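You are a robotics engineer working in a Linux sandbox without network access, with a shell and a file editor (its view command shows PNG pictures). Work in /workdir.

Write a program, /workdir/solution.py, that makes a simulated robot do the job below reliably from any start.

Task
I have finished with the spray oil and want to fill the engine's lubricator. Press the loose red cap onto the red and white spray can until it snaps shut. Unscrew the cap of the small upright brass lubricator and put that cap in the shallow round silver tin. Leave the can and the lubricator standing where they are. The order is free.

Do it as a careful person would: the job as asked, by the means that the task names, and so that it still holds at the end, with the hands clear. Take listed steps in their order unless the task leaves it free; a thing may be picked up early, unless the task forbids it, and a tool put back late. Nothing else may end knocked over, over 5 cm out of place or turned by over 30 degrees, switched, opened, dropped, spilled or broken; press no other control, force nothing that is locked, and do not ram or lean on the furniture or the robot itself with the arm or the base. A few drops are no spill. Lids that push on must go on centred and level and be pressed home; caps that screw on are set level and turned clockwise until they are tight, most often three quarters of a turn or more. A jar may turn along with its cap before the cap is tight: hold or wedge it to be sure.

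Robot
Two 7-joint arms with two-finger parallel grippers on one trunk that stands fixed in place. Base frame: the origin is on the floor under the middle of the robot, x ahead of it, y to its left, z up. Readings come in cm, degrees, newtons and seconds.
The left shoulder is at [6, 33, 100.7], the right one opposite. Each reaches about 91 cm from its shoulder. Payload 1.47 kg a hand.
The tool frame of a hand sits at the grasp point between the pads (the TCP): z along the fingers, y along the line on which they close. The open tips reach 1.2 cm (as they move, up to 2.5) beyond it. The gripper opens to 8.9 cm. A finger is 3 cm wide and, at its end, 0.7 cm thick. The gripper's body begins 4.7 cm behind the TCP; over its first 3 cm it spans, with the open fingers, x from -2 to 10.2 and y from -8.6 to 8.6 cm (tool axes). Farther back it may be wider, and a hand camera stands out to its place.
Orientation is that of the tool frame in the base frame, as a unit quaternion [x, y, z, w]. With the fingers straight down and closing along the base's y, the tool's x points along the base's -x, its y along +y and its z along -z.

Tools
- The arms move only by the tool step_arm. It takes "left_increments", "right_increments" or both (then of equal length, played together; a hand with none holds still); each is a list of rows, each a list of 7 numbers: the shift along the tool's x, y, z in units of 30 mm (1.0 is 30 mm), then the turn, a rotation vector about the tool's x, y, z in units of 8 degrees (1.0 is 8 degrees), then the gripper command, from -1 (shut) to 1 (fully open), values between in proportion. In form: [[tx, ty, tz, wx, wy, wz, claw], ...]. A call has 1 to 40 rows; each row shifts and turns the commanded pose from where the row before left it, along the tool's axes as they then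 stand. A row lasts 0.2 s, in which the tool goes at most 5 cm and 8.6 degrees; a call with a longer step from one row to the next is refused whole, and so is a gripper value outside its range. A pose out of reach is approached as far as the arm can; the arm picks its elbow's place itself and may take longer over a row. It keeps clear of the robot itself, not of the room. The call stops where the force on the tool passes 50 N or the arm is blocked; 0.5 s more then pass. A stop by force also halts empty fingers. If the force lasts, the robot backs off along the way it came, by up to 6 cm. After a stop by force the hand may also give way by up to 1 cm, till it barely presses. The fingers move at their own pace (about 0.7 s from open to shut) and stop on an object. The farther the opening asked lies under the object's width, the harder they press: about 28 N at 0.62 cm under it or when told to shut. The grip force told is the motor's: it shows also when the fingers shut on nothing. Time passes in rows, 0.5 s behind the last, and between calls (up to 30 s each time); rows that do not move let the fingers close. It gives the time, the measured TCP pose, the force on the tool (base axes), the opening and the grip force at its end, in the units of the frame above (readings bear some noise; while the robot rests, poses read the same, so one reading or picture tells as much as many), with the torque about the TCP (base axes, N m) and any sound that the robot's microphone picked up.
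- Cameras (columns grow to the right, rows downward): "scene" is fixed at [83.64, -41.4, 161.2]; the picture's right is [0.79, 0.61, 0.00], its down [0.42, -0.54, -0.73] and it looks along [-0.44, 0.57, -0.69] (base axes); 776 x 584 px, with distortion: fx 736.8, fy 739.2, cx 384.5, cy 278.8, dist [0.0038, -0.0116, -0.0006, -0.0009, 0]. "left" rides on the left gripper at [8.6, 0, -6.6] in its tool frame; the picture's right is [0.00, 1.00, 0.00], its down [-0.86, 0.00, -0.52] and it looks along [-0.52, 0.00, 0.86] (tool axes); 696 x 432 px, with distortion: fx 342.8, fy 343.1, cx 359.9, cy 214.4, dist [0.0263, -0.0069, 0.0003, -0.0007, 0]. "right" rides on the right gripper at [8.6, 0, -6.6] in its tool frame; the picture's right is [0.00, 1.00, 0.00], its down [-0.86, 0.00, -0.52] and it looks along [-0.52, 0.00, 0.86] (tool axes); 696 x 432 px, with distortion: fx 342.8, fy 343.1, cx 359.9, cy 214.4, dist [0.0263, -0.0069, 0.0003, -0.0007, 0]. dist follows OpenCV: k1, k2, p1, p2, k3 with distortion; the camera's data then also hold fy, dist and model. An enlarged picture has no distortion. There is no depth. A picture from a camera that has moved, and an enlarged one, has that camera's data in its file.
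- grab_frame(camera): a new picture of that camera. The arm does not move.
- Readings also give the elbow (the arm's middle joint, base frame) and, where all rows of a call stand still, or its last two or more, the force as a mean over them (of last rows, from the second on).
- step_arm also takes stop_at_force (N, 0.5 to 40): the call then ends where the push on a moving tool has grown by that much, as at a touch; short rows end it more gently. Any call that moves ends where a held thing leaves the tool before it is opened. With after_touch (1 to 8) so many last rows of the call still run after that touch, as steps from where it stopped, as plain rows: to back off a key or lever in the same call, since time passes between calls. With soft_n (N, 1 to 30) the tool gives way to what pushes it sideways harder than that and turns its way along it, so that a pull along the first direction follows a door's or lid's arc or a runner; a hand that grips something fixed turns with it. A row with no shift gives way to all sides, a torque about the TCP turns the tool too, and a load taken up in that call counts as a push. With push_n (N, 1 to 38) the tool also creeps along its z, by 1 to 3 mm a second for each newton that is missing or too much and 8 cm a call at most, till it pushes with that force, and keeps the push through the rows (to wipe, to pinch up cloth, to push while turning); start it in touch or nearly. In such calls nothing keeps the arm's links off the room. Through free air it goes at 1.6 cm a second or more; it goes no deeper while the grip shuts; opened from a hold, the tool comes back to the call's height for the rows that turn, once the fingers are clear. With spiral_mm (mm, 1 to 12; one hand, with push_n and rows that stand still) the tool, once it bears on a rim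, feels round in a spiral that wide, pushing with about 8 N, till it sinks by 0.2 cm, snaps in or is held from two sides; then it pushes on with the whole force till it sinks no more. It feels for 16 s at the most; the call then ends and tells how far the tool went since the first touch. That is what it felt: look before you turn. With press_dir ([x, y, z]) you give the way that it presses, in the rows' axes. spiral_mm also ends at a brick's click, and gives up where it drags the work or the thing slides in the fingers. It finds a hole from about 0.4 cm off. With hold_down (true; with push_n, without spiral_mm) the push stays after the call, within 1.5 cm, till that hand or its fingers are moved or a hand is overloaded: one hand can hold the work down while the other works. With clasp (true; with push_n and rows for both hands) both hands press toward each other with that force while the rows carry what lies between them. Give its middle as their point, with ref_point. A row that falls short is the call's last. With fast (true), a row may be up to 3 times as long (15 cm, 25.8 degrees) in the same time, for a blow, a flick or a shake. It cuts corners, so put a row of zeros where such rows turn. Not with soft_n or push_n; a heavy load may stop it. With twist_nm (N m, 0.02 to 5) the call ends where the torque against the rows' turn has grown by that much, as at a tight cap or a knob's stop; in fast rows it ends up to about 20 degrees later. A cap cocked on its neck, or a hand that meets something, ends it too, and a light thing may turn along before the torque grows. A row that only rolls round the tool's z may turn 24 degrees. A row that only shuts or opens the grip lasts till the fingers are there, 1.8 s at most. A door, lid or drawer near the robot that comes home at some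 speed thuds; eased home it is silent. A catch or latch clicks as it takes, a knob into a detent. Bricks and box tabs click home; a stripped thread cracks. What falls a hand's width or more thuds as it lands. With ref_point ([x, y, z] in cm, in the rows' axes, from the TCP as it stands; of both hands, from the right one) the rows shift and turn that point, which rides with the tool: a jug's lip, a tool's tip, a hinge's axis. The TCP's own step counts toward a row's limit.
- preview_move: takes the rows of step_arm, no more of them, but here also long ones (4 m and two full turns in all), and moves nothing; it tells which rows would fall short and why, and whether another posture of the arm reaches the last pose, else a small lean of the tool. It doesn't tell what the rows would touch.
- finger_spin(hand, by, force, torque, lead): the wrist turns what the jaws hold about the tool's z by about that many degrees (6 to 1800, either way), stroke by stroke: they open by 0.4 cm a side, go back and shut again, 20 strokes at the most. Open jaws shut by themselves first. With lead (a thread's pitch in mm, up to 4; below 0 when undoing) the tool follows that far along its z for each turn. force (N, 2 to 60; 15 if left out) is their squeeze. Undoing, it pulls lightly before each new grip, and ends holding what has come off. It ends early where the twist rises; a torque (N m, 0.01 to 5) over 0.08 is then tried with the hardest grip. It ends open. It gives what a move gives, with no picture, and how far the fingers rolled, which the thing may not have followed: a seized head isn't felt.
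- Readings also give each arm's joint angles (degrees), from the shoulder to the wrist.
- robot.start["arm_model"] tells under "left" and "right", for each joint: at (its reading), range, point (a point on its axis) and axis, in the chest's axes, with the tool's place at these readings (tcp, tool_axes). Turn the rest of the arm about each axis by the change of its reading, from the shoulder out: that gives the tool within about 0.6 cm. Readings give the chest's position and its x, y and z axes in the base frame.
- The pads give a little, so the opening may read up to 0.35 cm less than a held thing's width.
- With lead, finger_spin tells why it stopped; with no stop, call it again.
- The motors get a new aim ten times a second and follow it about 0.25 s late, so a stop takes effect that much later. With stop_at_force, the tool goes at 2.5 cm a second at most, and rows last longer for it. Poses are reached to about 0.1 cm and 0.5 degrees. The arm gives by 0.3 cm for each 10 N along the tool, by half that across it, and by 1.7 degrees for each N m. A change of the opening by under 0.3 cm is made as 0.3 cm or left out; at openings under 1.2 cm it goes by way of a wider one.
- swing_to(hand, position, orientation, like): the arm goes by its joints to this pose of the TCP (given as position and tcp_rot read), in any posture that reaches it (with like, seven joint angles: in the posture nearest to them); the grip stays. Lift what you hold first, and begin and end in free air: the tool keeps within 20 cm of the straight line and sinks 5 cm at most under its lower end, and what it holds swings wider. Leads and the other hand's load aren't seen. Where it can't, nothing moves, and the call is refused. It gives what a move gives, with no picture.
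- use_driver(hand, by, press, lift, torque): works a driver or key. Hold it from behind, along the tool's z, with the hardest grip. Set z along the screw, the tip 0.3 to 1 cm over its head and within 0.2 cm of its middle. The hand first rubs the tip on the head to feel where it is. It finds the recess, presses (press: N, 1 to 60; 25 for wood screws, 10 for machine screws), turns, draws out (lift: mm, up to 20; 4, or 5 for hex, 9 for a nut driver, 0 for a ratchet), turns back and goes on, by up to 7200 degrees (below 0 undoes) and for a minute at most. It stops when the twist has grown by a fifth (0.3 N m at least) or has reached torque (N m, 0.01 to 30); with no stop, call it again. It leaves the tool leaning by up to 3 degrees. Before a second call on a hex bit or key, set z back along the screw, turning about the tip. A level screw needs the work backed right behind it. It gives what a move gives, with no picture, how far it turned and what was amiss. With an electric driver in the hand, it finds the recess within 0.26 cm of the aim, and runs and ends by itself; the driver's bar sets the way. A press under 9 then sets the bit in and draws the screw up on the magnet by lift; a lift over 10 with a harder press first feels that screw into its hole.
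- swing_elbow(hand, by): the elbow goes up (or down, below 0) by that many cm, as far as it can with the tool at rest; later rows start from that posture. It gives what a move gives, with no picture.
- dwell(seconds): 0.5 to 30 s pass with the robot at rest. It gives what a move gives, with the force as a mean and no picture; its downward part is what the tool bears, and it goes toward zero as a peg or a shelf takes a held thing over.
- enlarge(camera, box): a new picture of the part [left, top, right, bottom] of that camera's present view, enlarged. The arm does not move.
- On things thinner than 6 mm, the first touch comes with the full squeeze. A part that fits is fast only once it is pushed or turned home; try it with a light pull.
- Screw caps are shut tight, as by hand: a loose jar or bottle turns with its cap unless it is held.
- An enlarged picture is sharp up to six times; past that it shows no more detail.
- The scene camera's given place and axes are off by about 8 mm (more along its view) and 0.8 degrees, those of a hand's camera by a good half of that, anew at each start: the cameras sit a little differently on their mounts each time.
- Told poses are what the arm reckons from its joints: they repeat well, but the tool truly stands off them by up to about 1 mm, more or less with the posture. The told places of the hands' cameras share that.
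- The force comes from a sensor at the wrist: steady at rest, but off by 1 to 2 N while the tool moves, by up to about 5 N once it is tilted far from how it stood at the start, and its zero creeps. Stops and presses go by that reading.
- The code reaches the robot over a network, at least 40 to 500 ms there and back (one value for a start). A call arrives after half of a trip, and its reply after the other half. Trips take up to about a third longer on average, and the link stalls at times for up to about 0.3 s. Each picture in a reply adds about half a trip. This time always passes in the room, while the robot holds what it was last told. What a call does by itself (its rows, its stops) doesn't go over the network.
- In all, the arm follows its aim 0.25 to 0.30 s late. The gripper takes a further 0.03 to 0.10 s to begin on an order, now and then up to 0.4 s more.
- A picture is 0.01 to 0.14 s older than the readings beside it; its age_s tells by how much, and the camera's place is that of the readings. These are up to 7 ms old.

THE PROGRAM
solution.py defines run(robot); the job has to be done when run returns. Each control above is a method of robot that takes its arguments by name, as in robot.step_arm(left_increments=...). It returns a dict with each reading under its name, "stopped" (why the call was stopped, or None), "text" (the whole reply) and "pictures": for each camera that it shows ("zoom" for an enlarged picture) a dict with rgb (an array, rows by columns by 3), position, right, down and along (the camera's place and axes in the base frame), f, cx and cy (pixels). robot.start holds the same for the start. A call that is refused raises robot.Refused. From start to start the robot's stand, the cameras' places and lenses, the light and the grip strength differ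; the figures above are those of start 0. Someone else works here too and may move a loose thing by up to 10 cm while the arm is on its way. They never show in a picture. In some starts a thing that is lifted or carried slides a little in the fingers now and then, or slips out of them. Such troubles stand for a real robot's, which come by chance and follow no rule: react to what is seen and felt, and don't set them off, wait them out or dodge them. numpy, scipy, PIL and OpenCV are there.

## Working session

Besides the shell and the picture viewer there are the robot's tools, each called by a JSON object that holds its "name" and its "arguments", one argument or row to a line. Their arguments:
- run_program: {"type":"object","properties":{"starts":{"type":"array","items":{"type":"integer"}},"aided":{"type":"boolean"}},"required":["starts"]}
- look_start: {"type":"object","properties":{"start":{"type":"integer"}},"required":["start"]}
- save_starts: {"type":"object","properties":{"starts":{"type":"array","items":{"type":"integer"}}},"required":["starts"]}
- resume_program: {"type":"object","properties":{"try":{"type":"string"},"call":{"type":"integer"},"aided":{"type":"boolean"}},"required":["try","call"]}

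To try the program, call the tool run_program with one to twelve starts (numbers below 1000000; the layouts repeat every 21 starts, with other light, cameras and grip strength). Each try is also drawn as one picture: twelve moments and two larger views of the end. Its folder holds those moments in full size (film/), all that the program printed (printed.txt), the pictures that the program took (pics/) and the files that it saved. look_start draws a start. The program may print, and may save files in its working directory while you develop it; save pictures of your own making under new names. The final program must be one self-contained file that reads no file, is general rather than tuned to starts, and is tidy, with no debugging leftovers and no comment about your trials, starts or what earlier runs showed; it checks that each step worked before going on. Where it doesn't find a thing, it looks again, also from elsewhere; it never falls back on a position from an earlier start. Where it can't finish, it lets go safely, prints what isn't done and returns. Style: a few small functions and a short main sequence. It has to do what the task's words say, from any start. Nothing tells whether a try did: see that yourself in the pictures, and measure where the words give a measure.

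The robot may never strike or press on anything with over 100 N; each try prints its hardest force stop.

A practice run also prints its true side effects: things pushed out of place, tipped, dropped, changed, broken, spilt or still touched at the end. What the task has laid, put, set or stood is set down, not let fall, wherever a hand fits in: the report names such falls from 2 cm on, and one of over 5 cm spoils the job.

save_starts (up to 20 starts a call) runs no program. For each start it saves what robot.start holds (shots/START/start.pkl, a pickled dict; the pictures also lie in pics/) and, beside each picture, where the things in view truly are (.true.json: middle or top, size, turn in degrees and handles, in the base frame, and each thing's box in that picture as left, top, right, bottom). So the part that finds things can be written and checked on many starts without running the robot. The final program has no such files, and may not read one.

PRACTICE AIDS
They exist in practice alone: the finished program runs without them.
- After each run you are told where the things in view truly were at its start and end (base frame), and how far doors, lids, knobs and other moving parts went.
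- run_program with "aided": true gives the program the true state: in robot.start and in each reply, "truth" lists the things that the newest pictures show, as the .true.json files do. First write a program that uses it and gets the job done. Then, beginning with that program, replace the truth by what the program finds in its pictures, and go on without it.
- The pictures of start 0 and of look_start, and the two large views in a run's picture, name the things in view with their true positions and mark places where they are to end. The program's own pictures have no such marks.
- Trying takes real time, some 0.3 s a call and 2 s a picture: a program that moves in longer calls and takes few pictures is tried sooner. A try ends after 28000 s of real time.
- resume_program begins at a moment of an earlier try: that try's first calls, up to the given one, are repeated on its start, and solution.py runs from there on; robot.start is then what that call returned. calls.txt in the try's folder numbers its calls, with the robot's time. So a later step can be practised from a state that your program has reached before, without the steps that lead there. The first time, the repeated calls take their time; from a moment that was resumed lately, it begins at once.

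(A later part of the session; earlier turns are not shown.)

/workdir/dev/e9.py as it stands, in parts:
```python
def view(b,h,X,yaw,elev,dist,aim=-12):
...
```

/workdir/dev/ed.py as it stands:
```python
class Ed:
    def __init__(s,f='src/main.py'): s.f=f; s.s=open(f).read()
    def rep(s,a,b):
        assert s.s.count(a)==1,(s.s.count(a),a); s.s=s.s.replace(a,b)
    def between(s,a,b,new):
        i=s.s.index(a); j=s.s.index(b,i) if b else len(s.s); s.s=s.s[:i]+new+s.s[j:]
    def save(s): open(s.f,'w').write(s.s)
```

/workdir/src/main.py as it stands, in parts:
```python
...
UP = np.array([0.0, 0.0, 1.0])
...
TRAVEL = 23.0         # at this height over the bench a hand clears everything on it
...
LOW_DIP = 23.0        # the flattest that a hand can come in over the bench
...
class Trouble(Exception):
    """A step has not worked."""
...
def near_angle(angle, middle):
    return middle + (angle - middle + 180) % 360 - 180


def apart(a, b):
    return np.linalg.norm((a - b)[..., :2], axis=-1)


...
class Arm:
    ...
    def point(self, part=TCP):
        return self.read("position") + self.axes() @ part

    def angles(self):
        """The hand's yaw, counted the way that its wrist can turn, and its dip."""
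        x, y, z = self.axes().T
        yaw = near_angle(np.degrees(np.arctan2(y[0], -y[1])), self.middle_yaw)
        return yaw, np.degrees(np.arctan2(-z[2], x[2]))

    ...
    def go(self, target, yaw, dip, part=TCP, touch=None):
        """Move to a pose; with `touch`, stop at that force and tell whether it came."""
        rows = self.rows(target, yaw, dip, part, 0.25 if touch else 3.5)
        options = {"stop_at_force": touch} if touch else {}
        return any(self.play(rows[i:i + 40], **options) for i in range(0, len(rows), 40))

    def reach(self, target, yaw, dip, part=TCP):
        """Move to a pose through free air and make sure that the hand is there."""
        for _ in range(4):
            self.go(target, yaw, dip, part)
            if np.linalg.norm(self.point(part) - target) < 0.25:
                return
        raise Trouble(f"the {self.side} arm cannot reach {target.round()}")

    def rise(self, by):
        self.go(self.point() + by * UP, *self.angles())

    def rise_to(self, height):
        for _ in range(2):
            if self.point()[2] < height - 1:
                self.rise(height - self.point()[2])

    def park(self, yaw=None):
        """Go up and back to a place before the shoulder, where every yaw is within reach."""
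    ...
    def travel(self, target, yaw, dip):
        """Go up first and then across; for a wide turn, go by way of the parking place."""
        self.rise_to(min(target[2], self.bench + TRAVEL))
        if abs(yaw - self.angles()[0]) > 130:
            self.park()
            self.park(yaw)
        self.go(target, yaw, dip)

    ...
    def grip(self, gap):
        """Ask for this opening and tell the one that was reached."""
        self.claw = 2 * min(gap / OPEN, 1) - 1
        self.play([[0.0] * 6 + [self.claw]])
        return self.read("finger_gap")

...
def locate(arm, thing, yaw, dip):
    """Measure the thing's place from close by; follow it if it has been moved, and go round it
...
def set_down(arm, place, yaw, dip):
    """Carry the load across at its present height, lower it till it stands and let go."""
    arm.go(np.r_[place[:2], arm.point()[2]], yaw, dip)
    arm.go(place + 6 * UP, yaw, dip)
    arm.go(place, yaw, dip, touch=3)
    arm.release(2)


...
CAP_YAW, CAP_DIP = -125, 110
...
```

View /workdir/runs/067_start6/film.png

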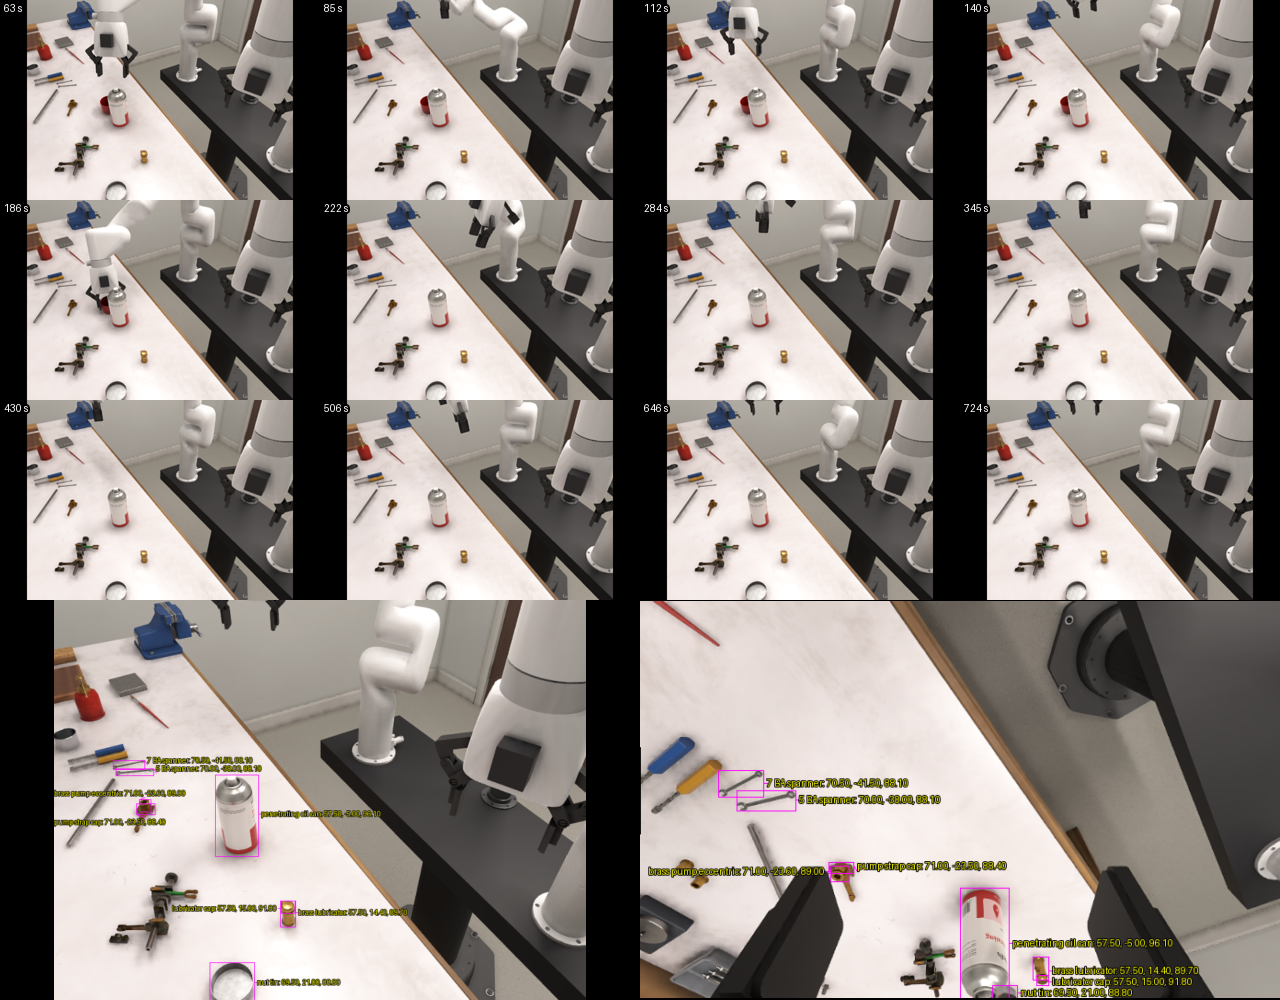

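```bash
cd /workdir && cat > dev/x14.py <<'E'

import zlib
_take = take_upright
_done = []
def take_upright(arm, cap, view, pick_up, free_place):
    if _done: return _take(arm, cap, view, pick_up, free_place)
    _done.append(1)
    rng = np.random.default_rng(zlib.crc32(str(arm.cast).encode()))
    locate(arm, cap, *view)
    yaw = 75; gap = 8
    arm.grip(gap); arm.park(yaw); arm.go(cap.at + TRAVEL * UP, yaw, 60)
    pick = cap.at.copy()
    arm.park(); pick_up(); set_down(arm, free_place, *arm.angles()); cap.at = free_place.copy(); locate(arm, cap, *view)
    arm.grip(gap); arm.park(yaw); arm.go(cap.at + TRAVEL * UP, yaw, 60)
    arm.reach(cap.at + 8.3 * UP, yaw, LOW_DIP, cap.pinch); arm.go(cap.at + 2.3 * UP, yaw, LOW_DIP, cap.pinch, touch=3)
    arm.grip(0); arm.rise(2.5); arm.reach(cap.at + 4.8 * UP, yaw, 112, cap.pinch); arm.rise(8)
    can = free_place + (0, 18, 0)
    while True:
        p = np.array([rng.uniform(47, 64), can[1] + rng.uniform(-35, -6), arm.bench])
        if apart(p, can) > 11: break
    y = rng.uniform(-90, 150)
    arm.travel(p + TRAVEL * UP, y, 112)
    set_down(arm, p, y, 112); arm.rise(10)
    print("laid", p.round(), round(y))
    cap.at = pick
    raise Trouble("injected")
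open_the_lubricator = lambda *a: None
E
cat src/main.py dev/x14.py src/dbg.py > solution.py
```

```text
(no output)
```

{"name": "run_program", "arguments": {
  "starts": [0,1,2,3,4,5,6,7],
  "aided": true
}}

```text
start 0: the program ran to its end; ended at 351 s after 204 calls; force stops 0; side effects: none; picture: runs/068_start0/film.png
truly, at the start (base frame, cm): penetrating oil can middle [57.5, -5.0, 96.1], turned -90.0 degrees; brass lubricator middle [57.5, 14.4, 89.7], turned -90.0 degrees; lid middle [59.0, -17.0, 90.3], turned -90.0 degrees; lubricator cap middle [57.5, 15.0, 91.8], turned -90.0 degrees
truly, at the end (base frame, cm): penetrating oil can middle [57.6, -5.0, 96.1], turned -90.0 degrees; brass lubricator middle [57.5, 14.4, 89.7], turned -90.0 degrees; lubricator cap middle [57.5, 15.0, 91.8], turned -90.0 degrees; lid middle [57.6, -5.0, 103.3], turned -91.0 degrees; 5 BA spanner middle [70.0, -38.0, 88.1], turned -20.0 degrees; 7 BA spanner middle [70.5, -41.5, 88.1], turned -8.0 degrees; nut tin middle [69.5, 21.0, 88.8], turned -90.0 degrees; brass pump eccentric middle [71.0, -23.6, 89.0], turned 60.0 degrees; pump strap cap middle [71.0, -23.5, 88.4], turned -124.0 degrees
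truly, parts that move: pump strap liner turns from 0 (shut) to 360 (open) degrees: 0 at the start, 0 to 0 on the way, 0 at the end
laid [ 53. -22.  88.] -12
Trouble: injected

start 1: the program ran to its end; ended at 342 s after 161 calls; force stops 0; side effects: none; picture: runs/068_start1/film.png
truly, at the start (base frame, cm): penetrating oil can middle [57.5, 0.0, 96.1], turned -90.0 degrees; brass lubricator middle [57.5, 19.4, 89.7], turned -90.0 degrees; lid middle [59.0, -12.0, 90.3], turned -90.0 degrees; lubricator cap middle [57.5, 20.0, 91.8], turned -90.0 degrees
truly, at the end (base frame, cm): penetrating oil can middle [57.5, -0.1, 96.1], turned -90.0 degrees; brass lubricator middle [57.5, 19.4, 89.7], turned -90.0 degrees; lubricator cap middle [57.5, 20.0, 91.8], turned -90.0 degrees; lid middle [57.5, -0.1, 103.3], turned 88.0 degrees; 5 BA spanner middle [70.0, -33.0, 88.1], turned -20.0 degrees; nut tin middle [69.5, 26.0, 88.8], turned -90.0 degrees; 7 BA spanner middle [70.5, -36.5, 88.1], turned -8.0 degrees; oil brush middle [60.5, -58.5, 88.5], turned -78.0 degrees
truly, parts that move: pump strap liner turns from 0 (shut) to 360 (open) degrees: 0 at the start, 0 to 0 on the way, 0 at the end
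laid [ 56. -15.  88.] 67
Trouble: injected

start 2: the program ran to its end; ended at 410 s after 215 calls; force stops 0; side effects: none; picture: runs/068_start2/film.png
truly, at the start (base frame, cm): penetrating oil can middle [62.5, -5.0, 96.1], turned -90.0 degrees; brass lubricator middle [62.5, 14.4, 89.7], turned -90.0 degrees; lubricator cap middle [62.5, 15.0, 91.8], turned -90.0 degrees
truly, at the end (base frame, cm): penetrating oil can middle [62.6, -4.9, 96.1], turned -90.0 degrees; brass lubricator middle [62.5, 14.4, 89.7], turned -90.0 degrees; lubricator cap middle [62.5, 15.0, 91.8], turned -90.0 degrees; lid middle [62.6, -4.9, 103.3], turned -25.0 degrees
truly, parts that move: pump strap liner turns from 0 (shut) to 360 (open) degrees: 0 at the start, 0 to 0 on the way, 0 at the end
laid [ 63. -35.  88.] -18
Trouble: injected
Trouble: the fingers missed the red cap

start 3: the program ran to its end; ended at 249 s after 142 calls; force stops 0; side effects: none; picture: runs/068_start3/film.png
truly, at the start (base frame, cm): penetrating oil can middle [57.5, -5.0, 96.1], turned -90.0 degrees; brass lubricator middle [57.5, 14.4, 89.7], turned -90.0 degrees; lubricator cap middle [57.5, 15.0, 91.8], turned -90.0 degrees; lid middle [59.0, -17.0, 90.3], turned -90.0 degrees
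truly, at the end (base frame, cm): penetrating oil can middle [57.6, -5.0, 96.1], turned -90.0 degrees; brass lubricator middle [57.5, 14.4, 89.7], turned -90.0 degrees; lubricator cap middle [57.5, 15.0, 91.8], turned -90.0 degrees; lid middle [57.6, -5.0, 103.3], turned -47.0 degrees; 5 BA spanner middle [70.0, -38.0, 88.1], turned -20.0 degrees; 7 BA spanner middle [70.5, -41.5, 88.1], turned -8.0 degrees; nut tin middle [69.5, 21.0, 88.8], turned -90.0 degrees; brass pump eccentric middle [71.0, -23.6, 89.0], turned 60.0 degrees; pump strap cap middle [71.0, -23.5, 88.4], turned -124.0 degrees
truly, parts that move: pump strap liner turns from 0 (shut) to 360 (open) degrees: 0 at the start, 0 to 0 on the way, 0 at the end
Trouble: a thing has slipped out of the fingers

start 4: the program ran to its end; ended at 263 s after 160 calls; force stops 0; side effects: none; picture: runs/068_start4/film.png
truly, at the start (base frame, cm): penetrating oil can middle [57.5, 0.0, 96.1], turned -90.0 degrees; brass lubricator middle [57.5, 19.4, 89.7], turned -90.0 degrees; lid middle [59.0, -12.0, 90.3], turned -90.0 degrees; lubricator cap middle [57.5, 20.0, 91.8], turned -90.0 degrees
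truly, at the end (base frame, cm): penetrating oil can middle [57.5, 0.0, 96.1], turned -90.0 degrees; brass lubricator middle [57.5, 19.4, 89.7], turned -90.0 degrees; lubricator cap middle [57.5, 20.0, 91.8], turned -90.0 degrees; lid middle [57.5, 0.0, 103.3], turned 88.0 degrees; 5 BA spanner middle [70.0, -33.0, 88.1], turned -20.0 degrees; nut tin middle [69.5, 26.0, 88.8], turned -90.0 degrees; 7 BA spanner middle [70.5, -36.5, 88.1], turned -8.0 degrees; oil brush middle [60.5, -58.5, 88.5], turned -78.0 degrees
truly, parts that move: pump strap liner turns from 0 (shut) to 360 (open) degrees: 0 at the start, 0 to 0 on the way, 0 at the end
laid [ 52. -15.  88.] 147
Trouble: injected

start 5: the program ran to its end; ended at 393 s after 223 calls; force stops 0; side effects: none; picture: runs/068_start5/film.png
truly, at the start (base frame, cm): penetrating oil can middle [62.5, -5.0, 96.1], turned -90.0 degrees; brass lubricator middle [62.5, 14.4, 89.7], turned -90.0 degrees; lubricator cap middle [62.5, 15.0, 91.8], turned -90.0 degrees
truly, at the end (base frame, cm): penetrating oil can middle [62.5, -5.0, 96.1], turned -89.0 degrees; brass lubricator middle [62.5, 14.4, 89.7], turned -90.0 degrees; lid middle [62.5, -5.0, 103.3], turned 17.0 degrees; lubricator cap middle [62.5, 15.0, 91.8], turned -90.0 degrees
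truly, parts that move: pump strap liner turns from 0 (shut) to 360 (open) degrees: 0 at the start, 0 to 0 on the way, 0 at the end
laid [ 59. -18.  88.] 5
Trouble: injected
Trouble: the fingers missed the red cap

start 6: the program ran to its end; ended at 181 s after 103 calls; force stops 0; side effects: none; picture: runs/068_start6/film.png
truly, at the start (base frame, cm): penetrating oil can middle [57.5, -5.0, 96.1], turned -90.0 degrees; brass lubricator middle [57.5, 14.4, 89.7], turned -90.0 degrees; lid middle [59.0, -17.0, 90.3], turned -90.0 degrees; lubricator cap middle [57.5, 15.0, 91.8], turned -90.0 degrees
truly, at the end (base frame, cm): penetrating oil can middle [57.4, -5.1, 96.1], turned -90.0 degrees; brass lubricator middle [57.5, 14.4, 89.7], turned -90.0 degrees; lid middle [57.4, -5.1, 103.3], turned -91.0 degrees; lubricator cap middle [57.5, 15.0, 91.8], turned -90.0 degrees; 5 BA spanner middle [70.0, -38.0, 88.1], turned -20.0 degrees; 7 BA spanner middle [70.5, -41.5, 88.1], turned -8.0 degrees; nut tin middle [69.5, 21.0, 88.8], turned -90.0 degrees; brass pump eccentric middle [71.0, -23.6, 89.0], turned 60.0 degrees; pump strap cap middle [71.0, -23.5, 88.4], turned -124.0 degrees
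Trouble: a thing has slipped out of the fingers

start 7: the program ran to its end; ended at 344 s after 202 calls; force stops 0; side effects: none; picture: runs/068_start7/film.png
truly, at the start (base frame, cm): penetrating oil can middle [57.5, 0.0, 96.1], turned -90.0 degrees; brass lubricator middle [57.5, 19.4, 89.7], turned -90.0 degrees; lubricator cap middle [57.5, 20.0, 91.8], turned -90.0 degrees; lid middle [59.0, -12.0, 90.3], turned -90.0 degrees
truly, at the end (base frame, cm): penetrating oil can middle [57.5, -0.2, 96.1], turned -90.0 degrees; brass lubricator middle [57.5, 19.4, 89.7], turned -90.0 degrees; lubricator cap middle [57.5, 20.0, 91.8], turned -90.0 degrees; lid middle [57.5, -0.2, 103.3], turned -93.0 degrees; nut tin middle [69.5, 26.0, 88.8], turned -90.0 degrees; 5 BA spanner middle [70.0, -33.0, 88.1], turned -20.0 degrees; 7 BA spanner middle [70.5, -36.5, 88.1], turned -8.0 degrees; oil brush middle [60.5, -58.5, 88.5], turned -78.0 degrees; second big end nut middle [73.9, 38.3, 88.9], turned -76.0 degrees
truly, parts that move: pump strap liner turns from 0 (shut) to 360 (open) degrees: 0 at the start, 0 to 0 on the way, 0 at the end
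laid [ 49. -34.  88.] -40
Trouble: injected
```

```bash
cd /workdir && for s in 2 5; do echo == $s; grep -v " search \| locate \| withdraw \|spray can" runs/068_start$s/log.txt | sed -e 's/Mz[^ ]* //; s/  */ /g; s/J.*//' | cut -c1-100 | grep "measure\| g0.0\|g[0-4]\.\|g[67]\.[0-9]* $" | grep -v put_red | tail -n +8 | head -32; done
```

```text
== 2
88 set_down r n1 [ 62.54 -22.97 91.74] [-125. 110.] F[0.4, 0.4, 0.5] g7.84 
 measure red cap [1.0] True [ 62.59 -22.92 88.05] 145 misfit 0.006
94 take_upright r n1 [ 59.26 -27.69 111.12] [-125. 110.] F[0.1, 0.5, 0.5] g7.84 
101 take_upright r n32 [ 39.97 -34. 117.99] [75. 90.] F[0.8, 0.2, -0.1] g7.84 
103 take_upright r n8 [ 62.68 -22.96 111.13] [75. 60.] F[0.9, 0.0, 0.3] g7.84 
105 take_upright r n6 [ 62.42 -23.24 96.55] [75. 23.] F[0.7, 0.4, 0.4] g7.84 
111 take_upright r n25 [ 62.41 -23.35 90.58] [75. 23.] F[0.6, 0.6, 0.5] g7.84 
130 set_down r n1 [ 63.02 -34.6 91.9 ] [-18. 112.] F[0.4, 0.2, 0.5] g7.89 
132 take_upright r n3 [ 63.02 -34.65 101.95] [-18. 112.] F[0.3, 0.1, 0.4] g7.89 
 measure red cap [1.0] True [ 62.89 -34.64 88.05] -18 misfit 0.044
 measure red cap [0.71] True [ 62.76 -34.35 88.05] -19 misfit 0.021
204 set_down r n1 [ 62.66 -22.94 91.67] [-15. 110.] F[0.3, 0.6, 0.2] g7.84 
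 measure red cap [0.82] True [ 62.6 -22.89 88.05] -16 misfit 0.020
235 turn_over r n1 [ 62.49 -23.25 91.54] [75. 23.] F[0.8, 0.1, 2.7] g3.56 
 measure red cap [1.0] True [ 67.04 -22.53 88.05] 216 misfit 0.013
 measure red cap [1.0] True [ 66.9 -22.53 88.05] 5 misfit 0.009
297 set_down r n1 [ 62.55 -22.97 91.77] [-125. 110.] F[0.3, 0.6, -0.2] g7.91 
 measure red cap [1.0] True [ 62.51 -22.97 88.05] 0 misfit 0.007
302 turn_over r n1 [ 59.27 -27.78 111.11] [-125. 110.] F[0.5, 0.3, 0.0] g7.91 
309 turn_over r n32 [ 39.97 -33.93 118.08] [75. 90.] F[0.5, 0.5, -0.1] g7.91 
312 turn_over r n8 [ 62.61 -23.18 110.97] [75. 61.] F[0.3, 0.3, 0.4] g7.91 
314 turn_over r n6 [ 62.4 -23.19 96.44] [75. 23.] F[0.6, 0.2, 0.1] g7.91 
320 turn_over r n24 [ 62.31 -23.28 90.44] [75. 23.] F[0.4, 0.2, 0.3] g7.91 
 measure red cap [1.0] True [ 62.42 -23.08 88.05] 81 misfit 0.010
== 5
80 set_down r n1 [ 62.4 -22.96 91.51] [-125. 110.] F[-0.1, 0.0, -0.2] g7.84 
 measure red cap [1.0] True [ 62.45 -22.87 87.97] 217 misfit 0.007
87 take_upright r n1 [ 59.2 -27.73 111.05] [-125. 110.] F[-0.3, -0.3, -0.1] g7.84 
94 take_upright r n32 [ 40.01 -34.15 117.88] [75. 90.] F[-0.3, 0.0, -0.3] g7.84 
97 take_upright r n8 [ 62.44 -22.92 111.05] [75. 60.] F[-0.1, -0.2, -0.1] g7.84 
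99 take_upright r n6 [ 62.32 -23.25 96.31] [75. 23.] F[0.0, -0.1, -0.1] g7.84 
105 take_upright r n24 [ 62.47 -23.12 90.53] [75. 23.] F[-0.3, -0.3, -0.1] g7.84 
123 set_down r n1 [ 59.2 -18.02 91.7 ] [ 5. 112.] F[-0.4, -0.3, -0.4] g7.84 
124 take_upright r n3 [ 59.21 -18.05 101.73] [ 5. 112.] F[-0.3, -0.5, -0.8] g7.84 
 measure red cap [1.0] True [ 58.99 -17.9 87.98] 5 misfit 0.032
 measure red cap [1.0] True [ 58.94 -17.91 87.98] 6 misfit 0.038
195 set_down r n1 [ 62.59 -23.03 91.44] [ 7. 109.] F[-0.7, -0.5, 0.0] g7.84 
 measure red cap [1.0] True [ 62.72 -23.01 87.98] 8 misfit 0.040
213 turn_over r n1 [ 59.08 -27.76 111. ] [-125. 110.] F[-0.3, -0.3, -0.1] g7.84 
232 turn_over r n1 [ 62.69 -23.44 91.55] [75. 23.] F[1.7, 0.4, 2.7] g3.6 
 measure red cap [1.0] True [ 63.54 -17.67 87.97] 0 misfit 0.009
 measure red cap [1.0] True [ 63.52 -17.79 87.98] 288 misfit 0.006
285 set_down r n1 [ 62.59 -23.02 91.53] [-125. 110.] F[0.0, -0.2, -0.1] g7.91 
 measure red cap [1.0] True [ 62.61 -23. 87.98] 73 misfit 0.009
290 turn_over r n1 [ 59.14 -27.7 110.9 ] [-125. 110.] F[-0.1, -0.1, 0.0] g7.91 
297 turn_over r n32 [ 40.02 -34.03 118.04] [75. 90.] F[0.0, 0.1, -0.5] g7.91 
300 turn_over r n8 [ 62.56 -23.1 110.98] [75. 60.] F[0.0, -0.2, -0.2] g7.91 
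303 turn_over r n6 [ 62.54 -23.3 96.36] [75. 23.] F[-0.1, -0.4, 0.0] g7.91 
308 turn_over r n24 [ 62.42 -23.38 90.44] [75. 23.] F[-0.1, -0.2, -0.3] g7.91 
317 turn_over r n1 [ 62.68 -22.85 91.96] [ 75. 110.] F[-0.3, -0.1, 0.0] g7.94 
319 turn_over r n2 [ 62.6 -22.85 98.02] [ 75. 110.] F[-0.4, -0.1, -0.5] g7.94 
323 turn_over r n13 [ 62.39 -23.39 97.46] [75. 23.] F[0.0, 0.1, -0.5] g7.94 
328 turn_over r n25 [ 62.45 -23.28 91.38] [75. 23.] F[0.1, -0.2, -0.4] g7.94 
338 turn_over r n1 [ 62.59 -23.02 91.94] [75. 95.] F[-0.1, -0.1, -0.1] g7.94 
339 turn_over r n2 [ 62.56 -23.02 97.88] [75. 95.] F[-0.5, -0.2, -0.5] g7.94 
 measure red cap [1.0] True [ 62.55 -22.88 87.97] 77 misfit 0.007
```

```bash
cd /workdir && awk '$1>=175 && $1<=206' runs/068_start2/log.txt | sed -e 's/Mz[^ ]* //; s/  */ /g' | cut -c1-130; awk '$1>=170 && $1<=196' runs/068_start5/log.txt | sed -e 's/Mz[^ ]* //; s/  */ /g' | cut -c1-130;  awk '$1>=160 && $1<=200' runs/068_start0/log.txt | grep "take_up\|set_d" | sed -e 's/Mz[^ ]* //; s/  */ /g' | cut -c1-130
```

```text
176 pick_up_red_cap r n1 [ 59.48 -39.44 111.12] [-125. 110.] F[0.2, 0.4, 0.2] g8.88 J106 
180 pick_up_red_cap r n16 [ 61.79 -35.91 110.94] [-50. 110.] F[0.4, 0.3, 0.0] g8.88 J48 
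182 pick_up_red_cap r n5 [ 62.68 -34.35 96.47] [-19. 110.] F[0.5, 0.3, 0.1] g8.88 J16 
186 pick_up_red_cap r n20 [ 62.8 -34.4 91.65] [-18. 110.] F[0.2, 0.4, 0.4] g8.88 J15 
188 pick_up_red_cap r n1 [ 62.81 -34.39 91.76] [-19. 110.] F[-0.2, 0.2, 2.9] g5.84 J15 lidlid [62.7, -34.4, 91.2] y-109.0 t90 penc
190 pick_up_red_cap r n6 [ 62.82 -34.38 104.61] [-19. 110.] F[0.2, 0.3, 0.4] g5.84 J18 lidlid [62.7, -34.4, 104.1] y-108.0 t90 pen
192 pick_up_red_cap r n2 [ 62.72 -34.43 104.85] [-19. 110.] F[0.0, 0.5, 0.1] g5.84 J18 lidlid [62.6, -34.4, 104.3] y-108.0 t90 pen
193 take_upright r n2 [ 62.59 -34.38 105. ] [-18. 110.] F[0.4, 0.2, 0.1] g5.84 J18 
194 take_upright r n2 [ 62.5 -34.43 105.25] [-18. 110.] F[0.4, 0.8, 0.2] g5.84 J18 
195 take_upright r n14 [ 62.3 -33.98 105.35] [-15. 110.] F[0.3, 0.2, 0.3] g5.84 J15 
197 set_down r n4 [ 62.23 -23.86 105.21] [-15. 110.] F[0.2, 0.5, 0.1] g5.84 J26 
199 set_down r n4 [ 62.63 -23.01 94.12] [-15. 110.] F[0.3, 0.4, 0.1] g5.84 J25 
202 set_down r n25 [ 62.64 -22.93 91.77] [-15. 110.] F[0.2, 0.6, 0.7] g5.84 J25 STOP stopped in row 12 (right hand): the force on 
204 set_down r n1 [ 62.66 -22.94 91.67] [-15. 110.] F[0.3, 0.6, 0.2] g7.84 J24 
206 locate r n6 [ 62.47 -23. 104.5 ] [-15. 110.] F[-0.2, 0.3, 0.3] g7.84 J27 
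170 pick_up_red_cap r n19 [ 39.95 -33.91 118.02] [ 6. 90.] F[-0.3, -0.1, -0.5] g8.89 J2 
174 pick_up_red_cap r n8 [ 57.3 -19.28 111.51] [ 5. 108.] F[-0.3, -0.4, -0.5] g8.89 J7 
176 pick_up_red_cap r n5 [ 58.93 -17.88 96.53] [ 6. 110.] F[-0.2, -0.5, -0.2] g8.89 J6 
181 pick_up_red_cap r n21 [ 58.84 -17.98 91.39] [ 6. 110.] F[-0.5, -0.2, 0.0] g8.89 J5 
182 pick_up_red_cap r n1 [ 58.85 -17.98 91.44] [ 6. 110.] F[-0.1, -0.3, 0.4] g5.84 J5 lidlid [59.0, -17.9, 91.2] y-85.0 t90 pencan
184 pick_up_red_cap r n6 [ 58.72 -17.93 107.67] [ 6. 110.] F[-0.2, -0.2, -0.4] g5.84 J8 lidlid [58.9, -17.9, 107.5] y-85.0 t90 pen
185 pick_up_red_cap r n1 [ 58.6 -17.94 107.9 ] [ 6. 110.] F[-0.3, -0.3, -0.3] g5.84 J8 lidlid [58.7, -17.9, 107.7] y-85.0 t90 penc
186 take_upright r n1 [ 58.54 -18.01 108.08] [ 6. 110.] F[-0.4, -0.4, -0.1] g5.84 J9 
187 take_upright r n1 [ 58.39 -17.98 108.37] [ 6. 110.] F[-0.4, -0.6, -0.6] g5.84 J10 
188 take_upright r n10 [ 58.43 -18.14 108.35] [ 7. 110.] F[-0.6, -0.3, -0.5] g5.84 J8 
189 set_down r n2 [ 58.5 -18.48 108.38] [ 7. 110.] F[-0.7, -0.4, -0.3] g5.84 J8 
191 set_down r n5 [ 62.55 -23.09 93.97] [ 7. 110.] F[-0.3, 0.0, -0.6] g5.84 J2 
194 set_down r n24 [ 62.59 -23.03 91.44] [ 7. 109.] F[-0.4, -0.4, 0.1] g5.84 J2 STOP stopped in row 12 (right hand): the force on 
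195 set_down r n1 [ 62.59 -23.03 91.44] [ 7. 109.] F[-0.7, -0.5, 0.0] g7.84 J2 
196 locate r n6 [ 62.43 -23.07 103.34] [ 7. 109.] F[-0.1, -0.2, -0.4] g7.84 J2 
172 take_upright r n13 [ 57.52 -22.9 111.15] [ 75. 110.] F[0.3, -0.3, 0.0] g5.85 J-55 
173 set_down r n1 [ 57.47 -22.81 111.16] [ 75. 110.] F[0.0, 0.1, -0.2] g5.85 J-55 
175 set_down r n5 [ 57.45 -23.07 94.08] [ 75. 110.] F[-0.6, -0.3, 0.0] g5.85 J-48 
178 set_down r n25 [ 57.41 -22.99 91.61] [ 75. 110.] F[0.0, 0.1, 0.4] g5.85 J-47 STOP stopped in row 12 (right hand): the force on
179 set_down r n1 [ 57.41 -22.99 91.61] [ 75. 110.] F[-0.1, 0.3, 0.1] g7.85 J-47 
```

```bash
cd /workdir && python3 - <<'E'
import sys; sys.path.insert(0,'dev')
from ed import Ed
e=Ed()
e.between('    def rise_to(self, height):','    def park(','''    def rise_to(self, height):
        """Go straight up; where the arm's reach gives out, stop leaning the hand outward."""
        for most_dip in (180, 90):
            if self.point()[2] < height - 1:
                yaw, dip = self.angles()
                self.go(np.r_[self.point()[:2], height], yaw, min(dip, most_dip))

''')
e.rep('''        if cap.turns == 1:    # its axis has to lie along the turning hand
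            arm.travel(free_place + TRAVEL * UP, yaw, arm.angles()[1])
        set_down(arm, free_place, *arm.angles())
''','''        if cap.turns == 1:    # its axis has to lie along the turning hand
            arm.park(yaw)
        set_down(arm, free_place, arm.angles()[0], view[1])
''')
e.save()
E
cat src/main.py dev/x14.py src/dbg.py > solution.py
```

```text
(no output)
```

{"name": "run_program", "arguments": {
  "starts": [2,5,8,9,10,11],
  "aided": true
}}

```text
start 2: the program ran to its end; ended at 401 s after 206 calls; force stops 0; side effects: none; picture: runs/069_start2/film.png
truly, at the start (base frame, cm): penetrating oil can middle [62.5, -5.0, 96.1], turned -90.0 degrees; brass lubricator middle [62.5, 14.4, 89.7], turned -90.0 degrees; lubricator cap middle [62.5, 15.0, 91.8], turned -90.0 degrees
truly, at the end (base frame, cm): penetrating oil can middle [62.5, -4.9, 96.1], turned -88.0 degrees; brass lubricator middle [62.5, 14.4, 89.7], turned -90.0 degrees; lubricator cap middle [62.5, 15.0, 91.8], turned -90.0 degrees; lid middle [62.5, -4.9, 103.3], turned -92.0 degrees
truly, parts that move: pump strap liner turns from 0 (shut) to 360 (open) degrees: 0 at the start, 0 to 0 on the way, 0 at the end
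laid [ 63. -35.  88.] -18
Trouble: injected

start 5: the program ran to its end; ended at 375 s after 207 calls; force stops 0; side effects: none; picture: runs/069_start5/film.png
truly, at the start (base frame, cm): penetrating oil can middle [62.5, -5.0, 96.1], turned -90.0 degrees; brass lubricator middle [62.5, 14.4, 89.7], turned -90.0 degrees; lubricator cap middle [62.5, 15.0, 91.8], turned -90.0 degrees
truly, at the end (base frame, cm): penetrating oil can middle [62.6, -5.0, 96.1], turned -90.0 degrees; brass lubricator middle [62.5, 14.4, 89.7], turned -90.0 degrees; lid middle [62.6, -5.0, 103.3], turned -93.0 degrees; lubricator cap middle [62.5, 15.0, 91.8], turned -90.0 degrees
truly, parts that move: pump strap liner turns from 0 (shut) to 360 (open) degrees: 0 at the start, 0 to 0 on the way, 0 at the end
laid [ 59. -18.  88.] 5
Trouble: injected

start 8: the program ran to its end; ended at 284 s after 159 calls; force stops 0; side effects: none; picture: runs/069_start8/film.png
truly, at the start (base frame, cm): penetrating oil can middle [62.5, -5.0, 96.1], turned -90.0 degrees; brass lubricator middle [62.5, 14.4, 89.7], turned -90.0 degrees; lid middle [64.0, -17.0, 90.3], turned -90.0 degrees; lubricator cap middle [62.5, 15.0, 91.8], turned -90.0 degrees
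truly, at the end (base frame, cm): penetrating oil can middle [62.5, -5.0, 96.1], turned -90.0 degrees; brass lubricator middle [62.5, 14.4, 89.7], turned -90.0 degrees; lid middle [62.5, -5.0, 103.3], turned 88.0 degrees; lubricator cap middle [62.5, 15.0, 91.8], turned -90.0 degrees
truly, parts that move: pump strap liner turns from 0 (shut) to 360 (open) degrees: 0 at the start, 0 to 0 on the way, 0 at the end
laid [ 52. -31.  88.] 100
Trouble: injected

start 9: the program ran to its end; ended at 439 s after 255 calls; force stops 0; side effects: lubricant can/cap on the floor; picture: runs/069_start9/film.png
truly, at the start (base frame, cm): penetrating oil can middle [57.5, -5.0, 96.1], turned -90.0 degrees; brass lubricator middle [57.5, 14.4, 89.7], turned -90.0 degrees; lubricator cap middle [57.5, 15.0, 91.8], turned -90.0 degrees; lid middle [59.0, -17.0, 90.3], turned -90.0 degrees
truly, at the end (base frame, cm): penetrating oil can middle [57.5, -5.0, 96.1], turned -90.0 degrees; brass lubricator middle [57.5, 14.4, 89.7], turned -90.0 degrees; lubricator cap middle [57.5, 15.0, 91.8], turned -90.0 degrees; 5 BA spanner middle [70.0, -38.0, 88.1], turned -20.0 degrees; 7 BA spanner middle [70.5, -41.5, 88.1], turned -8.0 degrees; nut tin middle [69.5, 21.0, 88.8], turned -90.0 degrees; brass pump eccentric middle [71.0, -23.6, 89.0], turned 60.0 degrees; pump strap cap middle [71.0, -23.5, 88.4], turned -124.0 degrees
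truly, parts that move: big end liner turns from 0 (shut) to 360 (open) degrees: 0 at the start, 0 to 0 on the way, 0 at the end
Trouble: a thing has slipped out of the fingers
Trouble: a thing has slipped out of the fingers
Trouble: the red cap is not seen on the can
Trouble: the red cap is not seen on the can
Trouble: the red cap is not seen on the can
Trouble: the red cap is not seen on the can
Trouble: the red cap is not seen on the can
Trouble: the red cap is not seen on the can
Not done: the red cap is not snapped onto the spray can

start 10: the program ran to its end; ended at 282 s after 161 calls; force stops 0; side effects: none; picture: runs/069_start10/film.png
truly, at the start (base frame, cm): penetrating oil can middle [57.5, 0.0, 96.1], turned -90.0 degrees; brass lubricator middle [57.5, 19.4, 89.7], turned -90.0 degrees; lid middle [59.0, -12.0, 90.3], turned -90.0 degrees; lubricator cap middle [57.5, 20.0, 91.8], turned -90.0 degrees
truly, at the end (base frame, cm): penetrating oil can middle [57.3, -0.3, 96.1], turned -89.0 degrees; brass lubricator middle [57.5, 19.4, 89.7], turned -90.0 degrees; lubricator cap middle [57.5, 20.0, 91.8], turned -90.0 degrees; lid middle [57.3, -0.3, 103.3], turned 89.0 degrees; 5 BA spanner middle [70.0, -33.0, 88.1], turned -20.0 degrees; nut tin middle [69.5, 26.0, 88.8], turned -90.0 degrees; 7 BA spanner middle [70.5, -36.5, 88.1], turned -8.0 degrees; oil brush middle [60.5, -58.5, 88.5], turned -78.0 degrees
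truly, parts that move: pump strap liner turns from 0 (shut) to 360 (open) degrees: 0 at the start, 0 to 0 on the way, 0 at the end
laid [ 50. -21.  88.] 64
Trouble: injected

start 11: the program ran to its end; ended at 151 s after 100 calls; force stops 0; side effects: none; picture: runs/069_start11/film.png
truly, at the start (base frame, cm): penetrating oil can middle [62.5, -5.0, 96.1], turned -90.0 degrees; brass lubricator middle [62.5, 14.4, 89.7], turned -90.0 degrees; lubricator cap middle [62.5, 15.0, 91.8], turned -90.0 degrees; lid middle [64.0, -17.0, 90.3], turned -90.0 degrees
truly, at the end (base frame, cm): penetrating oil can middle [62.5, -5.0, 96.1], turned -90.0 degrees; brass lubricator middle [62.5, 14.4, 89.7], turned -90.0 degrees; lubricator cap middle [62.5, 15.0, 91.8], turned -90.0 degrees; lid middle [62.5, -5.0, 103.3], turned -91.0 degrees
Trouble: a thing has slipped out of the fingers
```

```bash
cd /workdir && grep -h "left the tool" runs/069_start9/log.txt runs/069_start11/log.txt runs/068_start[36]/log.txt runs/064_start126/log.txt | sed -e 's/Mz[^ ]* //; s/  */ /g' | cut -c1-130; grep "measure red cap.*True" runs/069_start9/log.txt | tail -4;  awk '$1>=45 && $1<=110' runs/069_start9/log.txt | grep -v "search\|locate"| sed -e 's/Mz[^ ]* //; s/  */ /g' | cut -c1-110
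```

```text
75 set_down r n2 [ 57.6 -22.96 110.99] [-125. 110.] F[0.3, -1.0, -0.2] g1.8 J126 STOP stopped in row 2 (right hand): the held thin
141 take_upright r n26 [ 49.37 -24.52 115.59] [18. 97.] F[0.0, 1.0, 0.0] g0.0 J-5 STOP stopped in row 17 (right hand): the held th
72 pick_up_red_cap r n6 [ 64.04 -17.04 106.21] [-125. 110.] F[0.0, 0.5, -0.1] g0.0 J130 STOP stopped in row 5 (right hand): the he
79 set_down r n2 [ 57.51 -22.91 110.91] [-125. 110.] F[-0.3, 0.1, 0.0] g3.2 J125 STOP stopped in row 2 (right hand): the held thin
85 set_down r n5 [ 57.58 -22.89 94.02] [-125. 110.] F[-0.1, -0.3, -0.3] g0.0 J117 STOP stopped in row 5 (right hand): the held thi
46 pick_up_red_cap r n6 [ 59.08 -16.93 104.66] [-125. 110.] F[0.0, 0.5, 1.3] g0.39 J130 STOP stopped in row 5 (right hand): the he
   measure red cap [1.0] True [ 60.07 -16.03  87.31] 18 misfit 0.015
   measure red cap [1.0] True [ 59.06 -16.96  88.08] 211 misfit 0.004
   measure red cap [0.99] True [66.71 -6.81 88.08] 274 misfit 0.045
   measure red cap [1.0] True [66.38 -7.07 88.08] 274 misfit 0.033
45 take_upright r n32 [ 39.95 -34.02 118.03] [75. 90.] F[-0.1, -0.2, 0.0] g8.01 J-62 
48 take_upright r n8 [ 59.22 -17.01 110.96] [75. 60.] F[-0.1, 0.0, -0.3] g8.01 J-79 
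50 take_upright r n8 [ 39.94 -34.05 118.14] [75. 89.] F[-0.1, -0.3, -0.4] g8.01 J-61 
51 pick_up_red_cap r n1 [ 39.98 -33.99 118.13] [75. 90.] F[-0.1, 0.0, 0.1] g8.89 J-61 
52 pick_up_red_cap r n1 [ 39.99 -34. 118. ] [75. 90.] F[-0.1, -0.1, 0.0] g8.89 J-61 
59 pick_up_red_cap r n29 [ 39.97 -34. 118.03] [-125. 90.] F[-0.2, 0.1, 0.0] g8.89 J125 
61 pick_up_red_cap r n8 [ 58.92 -16.82 110.95] [-125. 110.] F[0.2, -0.5, -0.2] g8.89 J133 
63 pick_up_red_cap r n5 [ 59.13 -16.95 96.61] [-125. 110.] F[0.3, -0.3, -0.2] g8.89 J127 
68 pick_up_red_cap r n21 [ 59.15 -16.92 91.73] [-125. 110.] F[0.3, -0.5, 0.1] g8.89 J124 
70 pick_up_red_cap r n1 [ 59.17 -16.93 91.82] [-125. 110.] F[0.3, -0.5, 0.4] g5.83 J124 lidlid [59.1, -17.0, 9
73 pick_up_red_cap r n6 [ 59.08 -16.98 111.03] [-125. 110.] F[0.4, -0.6, -0.2] g5.83 J133 lidlid [59.0, -17.1,
75 set_down r n2 [ 57.6 -22.96 110.99] [-125. 110.] F[0.3, -1.0, -0.2] g1.8 J126 STOP stopped in row 2 (right 
76 withdraw l n1 [ 40.01 34.01 118.01] [205. 90.] F[-0.1, 0.0, -0.1] g8.89 J[63, -34, -40, 102, -22, 105, -132
76 withdraw l n1 [ 40.01 34. 118.01] [205. 90.] F[0.1, 0.0, -0.1] g8.89 J[63, -34, -40, 102, -22, 105, -132] 
78 withdraw r n1 [ 57.59 -22.95 110.99] [-125. 110.] F[0.2, -0.7, 0.0] g2.0 J[4, -2, 0, 100, 17, 69, 126] thud
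80 withdraw r n7 [ 39.99 -34.03 118.02] [-125. 90.] F[0.3, 0.2, -0.3] g2.0 J[0, -22, -1, 104, 0, 99, 124] thud
```

```bash
cd /workdir && python3 - <<'E'
import sys; sys.path.insert(0,'dev')
from ed import Ed
e=Ed()
e.rep('''            arm.park(yaw)
        set_down(arm, free_place''','''            arm.reach(free_place + TRAVEL * UP, yaw, 90)
        set_down(arm, free_place''')
e.rep('''    yaws, on_its_side = np.arange(CAP_YAW, 170, 20), cap.turns == 1
    if on_its_side:    # the fingers have to close across its axis
        yaws = np.arange(CAP_YAW + (cap.yaw - CAP_YAW) % 180, 170, 180)
''','''    yaws, on_its_side = range(CAP_YAW, 170, 20), cap.turns == 1
    if on_its_side:    # the fingers close across its axis, best with its open end ahead
        yaws = [yaw for yaw in near_angle(cap.yaw + np.array([180, 0]), 20) if CAP_YAW < yaw < 170]
''')
e.save()
E
awk 'length>100' src/main.py; cat src/main.py dev/x14.py src/dbg.py > solution.py
```

```text
(no output)
```

{"name": "run_program", "arguments": {
  "starts": [2,5,7,12,13,14],
  "aided": true
}}

```text
start 2: the program ran to its end; ended at 311 s after 164 calls; force stops 0; side effects: none; picture: runs/070_start2/film.png
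truly, at the start (base frame, cm): penetrating oil can middle [62.5, -5.0, 96.1], turned -90.0 degrees; brass lubricator middle [62.5, 14.4, 89.7], turned -90.0 degrees; lubricator cap middle [62.5, 15.0, 91.8], turned -90.0 degrees
truly, at the end (base frame, cm): penetrating oil can middle [62.5, -5.0, 96.1], turned -90.0 degrees; brass lubricator middle [62.5, 14.4, 89.7], turned -90.0 degrees; lid middle [62.5, -5.0, 103.3], turned 87.0 degrees; lubricator cap middle [62.5, 15.0, 91.8], turned -90.0 degrees
truly, parts that move: pump strap liner turns from 0 (shut) to 360 (open) degrees: 0 at the start, 0 to 0 on the way, 0 at the end
laid [ 63. -35.  88.] -18
Trouble: injected

start 5: the program ran to its end; ended at 375 s after 207 calls; force stops 0; side effects: none; picture: runs/070_start5/film.png
truly, at the start (base frame, cm): penetrating oil can middle [62.5, -5.0, 96.1], turned -90.0 degrees; brass lubricator middle [62.5, 14.4, 89.7], turned -90.0 degrees; lubricator cap middle [62.5, 15.0, 91.8], turned -90.0 degrees
truly, at the end (base frame, cm): penetrating oil can middle [62.5, -5.0, 96.1], turned -90.0 degrees; brass lubricator middle [62.5, 14.4, 89.7], turned -90.0 degrees; lid middle [62.5, -5.0, 103.3], turned -92.0 degrees; lubricator cap middle [62.5, 15.0, 91.8], turned -90.0 degrees
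truly, parts that move: pump strap liner turns from 0 (shut) to 360 (open) degrees: 0 at the start, 0 to 0 on the way, 0 at the end
laid [ 59. -18.  88.] 5
Trouble: injected

start 7: the program ran to its end; ended at 268 s after 162 calls; force stops 0; side effects: none; picture: runs/070_start7/film.png
truly, at the start (base frame, cm): penetrating oil can middle [57.5, 0.0, 96.1], turned -90.0 degrees; brass lubricator middle [57.5, 19.4, 89.7], turned -90.0 degrees; lubricator cap middle [57.5, 20.0, 91.8], turned -90.0 degrees; lid middle [59.0, -12.0, 90.3], turned -90.0 degrees
truly, at the end (base frame, cm): penetrating oil can middle [57.6, 0.1, 96.1], turned -90.0 degrees; brass lubricator middle [57.5, 19.4, 89.7], turned -90.0 degrees; lubricator cap middle [57.5, 20.0, 91.8], turned -90.0 degrees; lid middle [57.6, 0.1, 103.3], turned 87.0 degrees; nut tin middle [69.5, 26.0, 88.8], turned -90.0 degrees; 5 BA spanner middle [70.0, -33.0, 88.1], turned -20.0 degrees; 7 BA spanner middle [70.5, -36.5, 88.1], turned -8.0 degrees; oil brush middle [60.5, -58.5, 88.5], turned -78.0 degrees; second big end nut middle [73.9, 38.3, 88.9], turned -76.0 degrees
truly, parts that move: pump strap liner turns from 0 (shut) to 360 (open) degrees: 0 at the start, 0 to 0 on the way, 0 at the end
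laid [ 49. -34.  88.] -40
Trouble: injected

start 12: the program ran to its end; ended at 547 s after 280 calls; force stops 0; side effects: none; picture: runs/070_start12/film.png
truly, at the start (base frame, cm): penetrating oil can middle [57.5, 0.0, 96.1], turned -90.0 degrees; brass lubricator middle [57.5, 19.4, 89.7], turned -90.0 degrees; lubricator cap middle [57.5, 20.0, 91.8], turned -90.0 degrees
truly, at the end (base frame, cm): penetrating oil can middle [57.5, 0.0, 96.1], turned -90.0 degrees; brass lubricator middle [57.5, 19.4, 89.7], turned -90.0 degrees; lubricator cap middle [57.5, 20.0, 91.8], turned -90.0 degrees; 5 BA spanner middle [70.0, -33.0, 88.1], turned -20.0 degrees; nut tin middle [69.5, 26.0, 88.8], turned -90.0 degrees; 7 BA spanner middle [70.5, -36.5, 88.1], turned -8.0 degrees; oil brush middle [60.5, -58.5, 88.5], turned -78.0 degrees
truly, parts that move: pump strap liner turns from 0 (shut) to 360 (open) degrees: 0 at the start, 0 to 0 on the way, 0 at the end; oil can pump slides from 0 (shut) to 11 (open) mm: -0 at the start, -0 to -0 on the way, -0 at the end
laid [ 61. -12.  88.] -89
Trouble: injected
Trouble: a thing has slipped out of the fingers
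Trouble: a thing has slipped out of the fingers
Trouble: the red cap is not seen on the can
Trouble: the red cap is not seen on the can
Trouble: the red cap is not seen on the can
Trouble: the red cap is not seen on the can
Trouble: the red cap is not seen on the can
Not done: the red cap is not snapped onto the spray can

start 13: the program ran to its end; ended at 307 s after 163 calls; force stops 0; side effects: none; picture: runs/070_start13/film.png
truly, at the start (base frame, cm): penetrating oil can middle [62.5, -5.0, 96.1], turned -90.0 degrees; brass lubricator middle [62.5, 14.4, 89.7], turned -90.0 degrees; lid middle [64.0, -17.0, 90.3], turned -90.0 degrees
truly, at the end (base frame, cm): penetrating oil can middle [62.5, -5.0, 96.1], turned -90.0 degrees; brass lubricator middle [62.5, 14.4, 89.7], turned -90.0 degrees; lid middle [62.5, -5.0, 103.3], turned 20.0 degrees; lubricator cap middle [62.5, 15.0, 91.8], turned -90.0 degrees
truly, parts that move: pump strap liner turns from 0 (shut) to 360 (open) degrees: 0 at the start, 0 to 0 on the way, 0 at the end
Trouble: a thing has slipped out of the fingers

start 14: the program ran to its end; ended at 332 s after 164 calls; force stops 0; side effects: none; picture: runs/070_start14/film.png
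truly, at the start (base frame, cm): penetrating oil can middle [57.5, 0.0, 96.1], turned -90.0 degrees; brass lubricator middle [57.5, 19.4, 89.7], turned -90.0 degrees; lid middle [59.0, -12.0, 90.3], turned -90.0 degrees; lubricator cap middle [57.5, 20.0, 91.8], turned -90.0 degrees
truly, at the end (base frame, cm): penetrating oil can middle [57.6, 0.0, 96.1], turned -89.0 degrees; brass lubricator middle [57.5, 19.4, 89.7], turned -90.0 degrees; lubricator cap middle [57.5, 20.0, 91.8], turned -90.0 degrees; lid middle [57.6, 0.0, 103.3], turned 89.0 degrees; 5 BA spanner middle [70.0, -33.0, 88.1], turned -20.0 degrees; nut tin middle [69.5, 26.0, 88.8], turned -90.0 degrees; 7 BA spanner middle [70.5, -36.5, 88.1], turned -8.0 degrees; oil brush middle [60.5, -58.5, 88.5], turned -78.0 degrees
truly, parts that move: pump strap liner turns from 0 (shut) to 360 (open) degrees: 0 at the start, 0 to 0 on the way, 0 at the end
laid [ 51. -20.  88.] -69
Trouble: injected
```

```bash
cd /workdir && grep -h "left the tool\|measure red" runs/070_start12/log.txt | sed -e 's/Mz[^ ]* //; s/  */ /g' | cut -c1-110 | tail -n +9 | head -16; python3 - <<'E'
import cv2,numpy as np,glob
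fs=sorted(glob.glob('runs/070_start12/pics/*_right.png'))
cv2.imwrite('m.png',np.hstack([cv2.resize(cv2.imread(f),(348,216),interpolation=cv2.INTER_AREA) for f in fs[-7:-3]]))
E
```

```text
 measure red cap [1.0] True [ 61.44 -15.07 88.01] 2 misfit 0.009
 measure red cap [1.0] True [ 61.43 -15.1 88.01] 146 misfit 0.005
203 set_down r n2 [ 57.54 -17.88 110.9 ] [-125. 110.] F[0.3, 0.2, -0.5] g0.0 J132 STOP stopped in row 2 (right
 measure red cap [0.99] True [ 55.17 -20.53 88.01] 46 misfit 0.036
 measure red cap [0.99] True [ 55.13 -20.49 88.01] 47 misfit 0.045
273 take_upright r n7 [ 57.42 -18.01 111.22] [74. 90.] F[0.4, 0.0, -0.3] g0.0 J-57 STOP stopped in row 7 (righ
```

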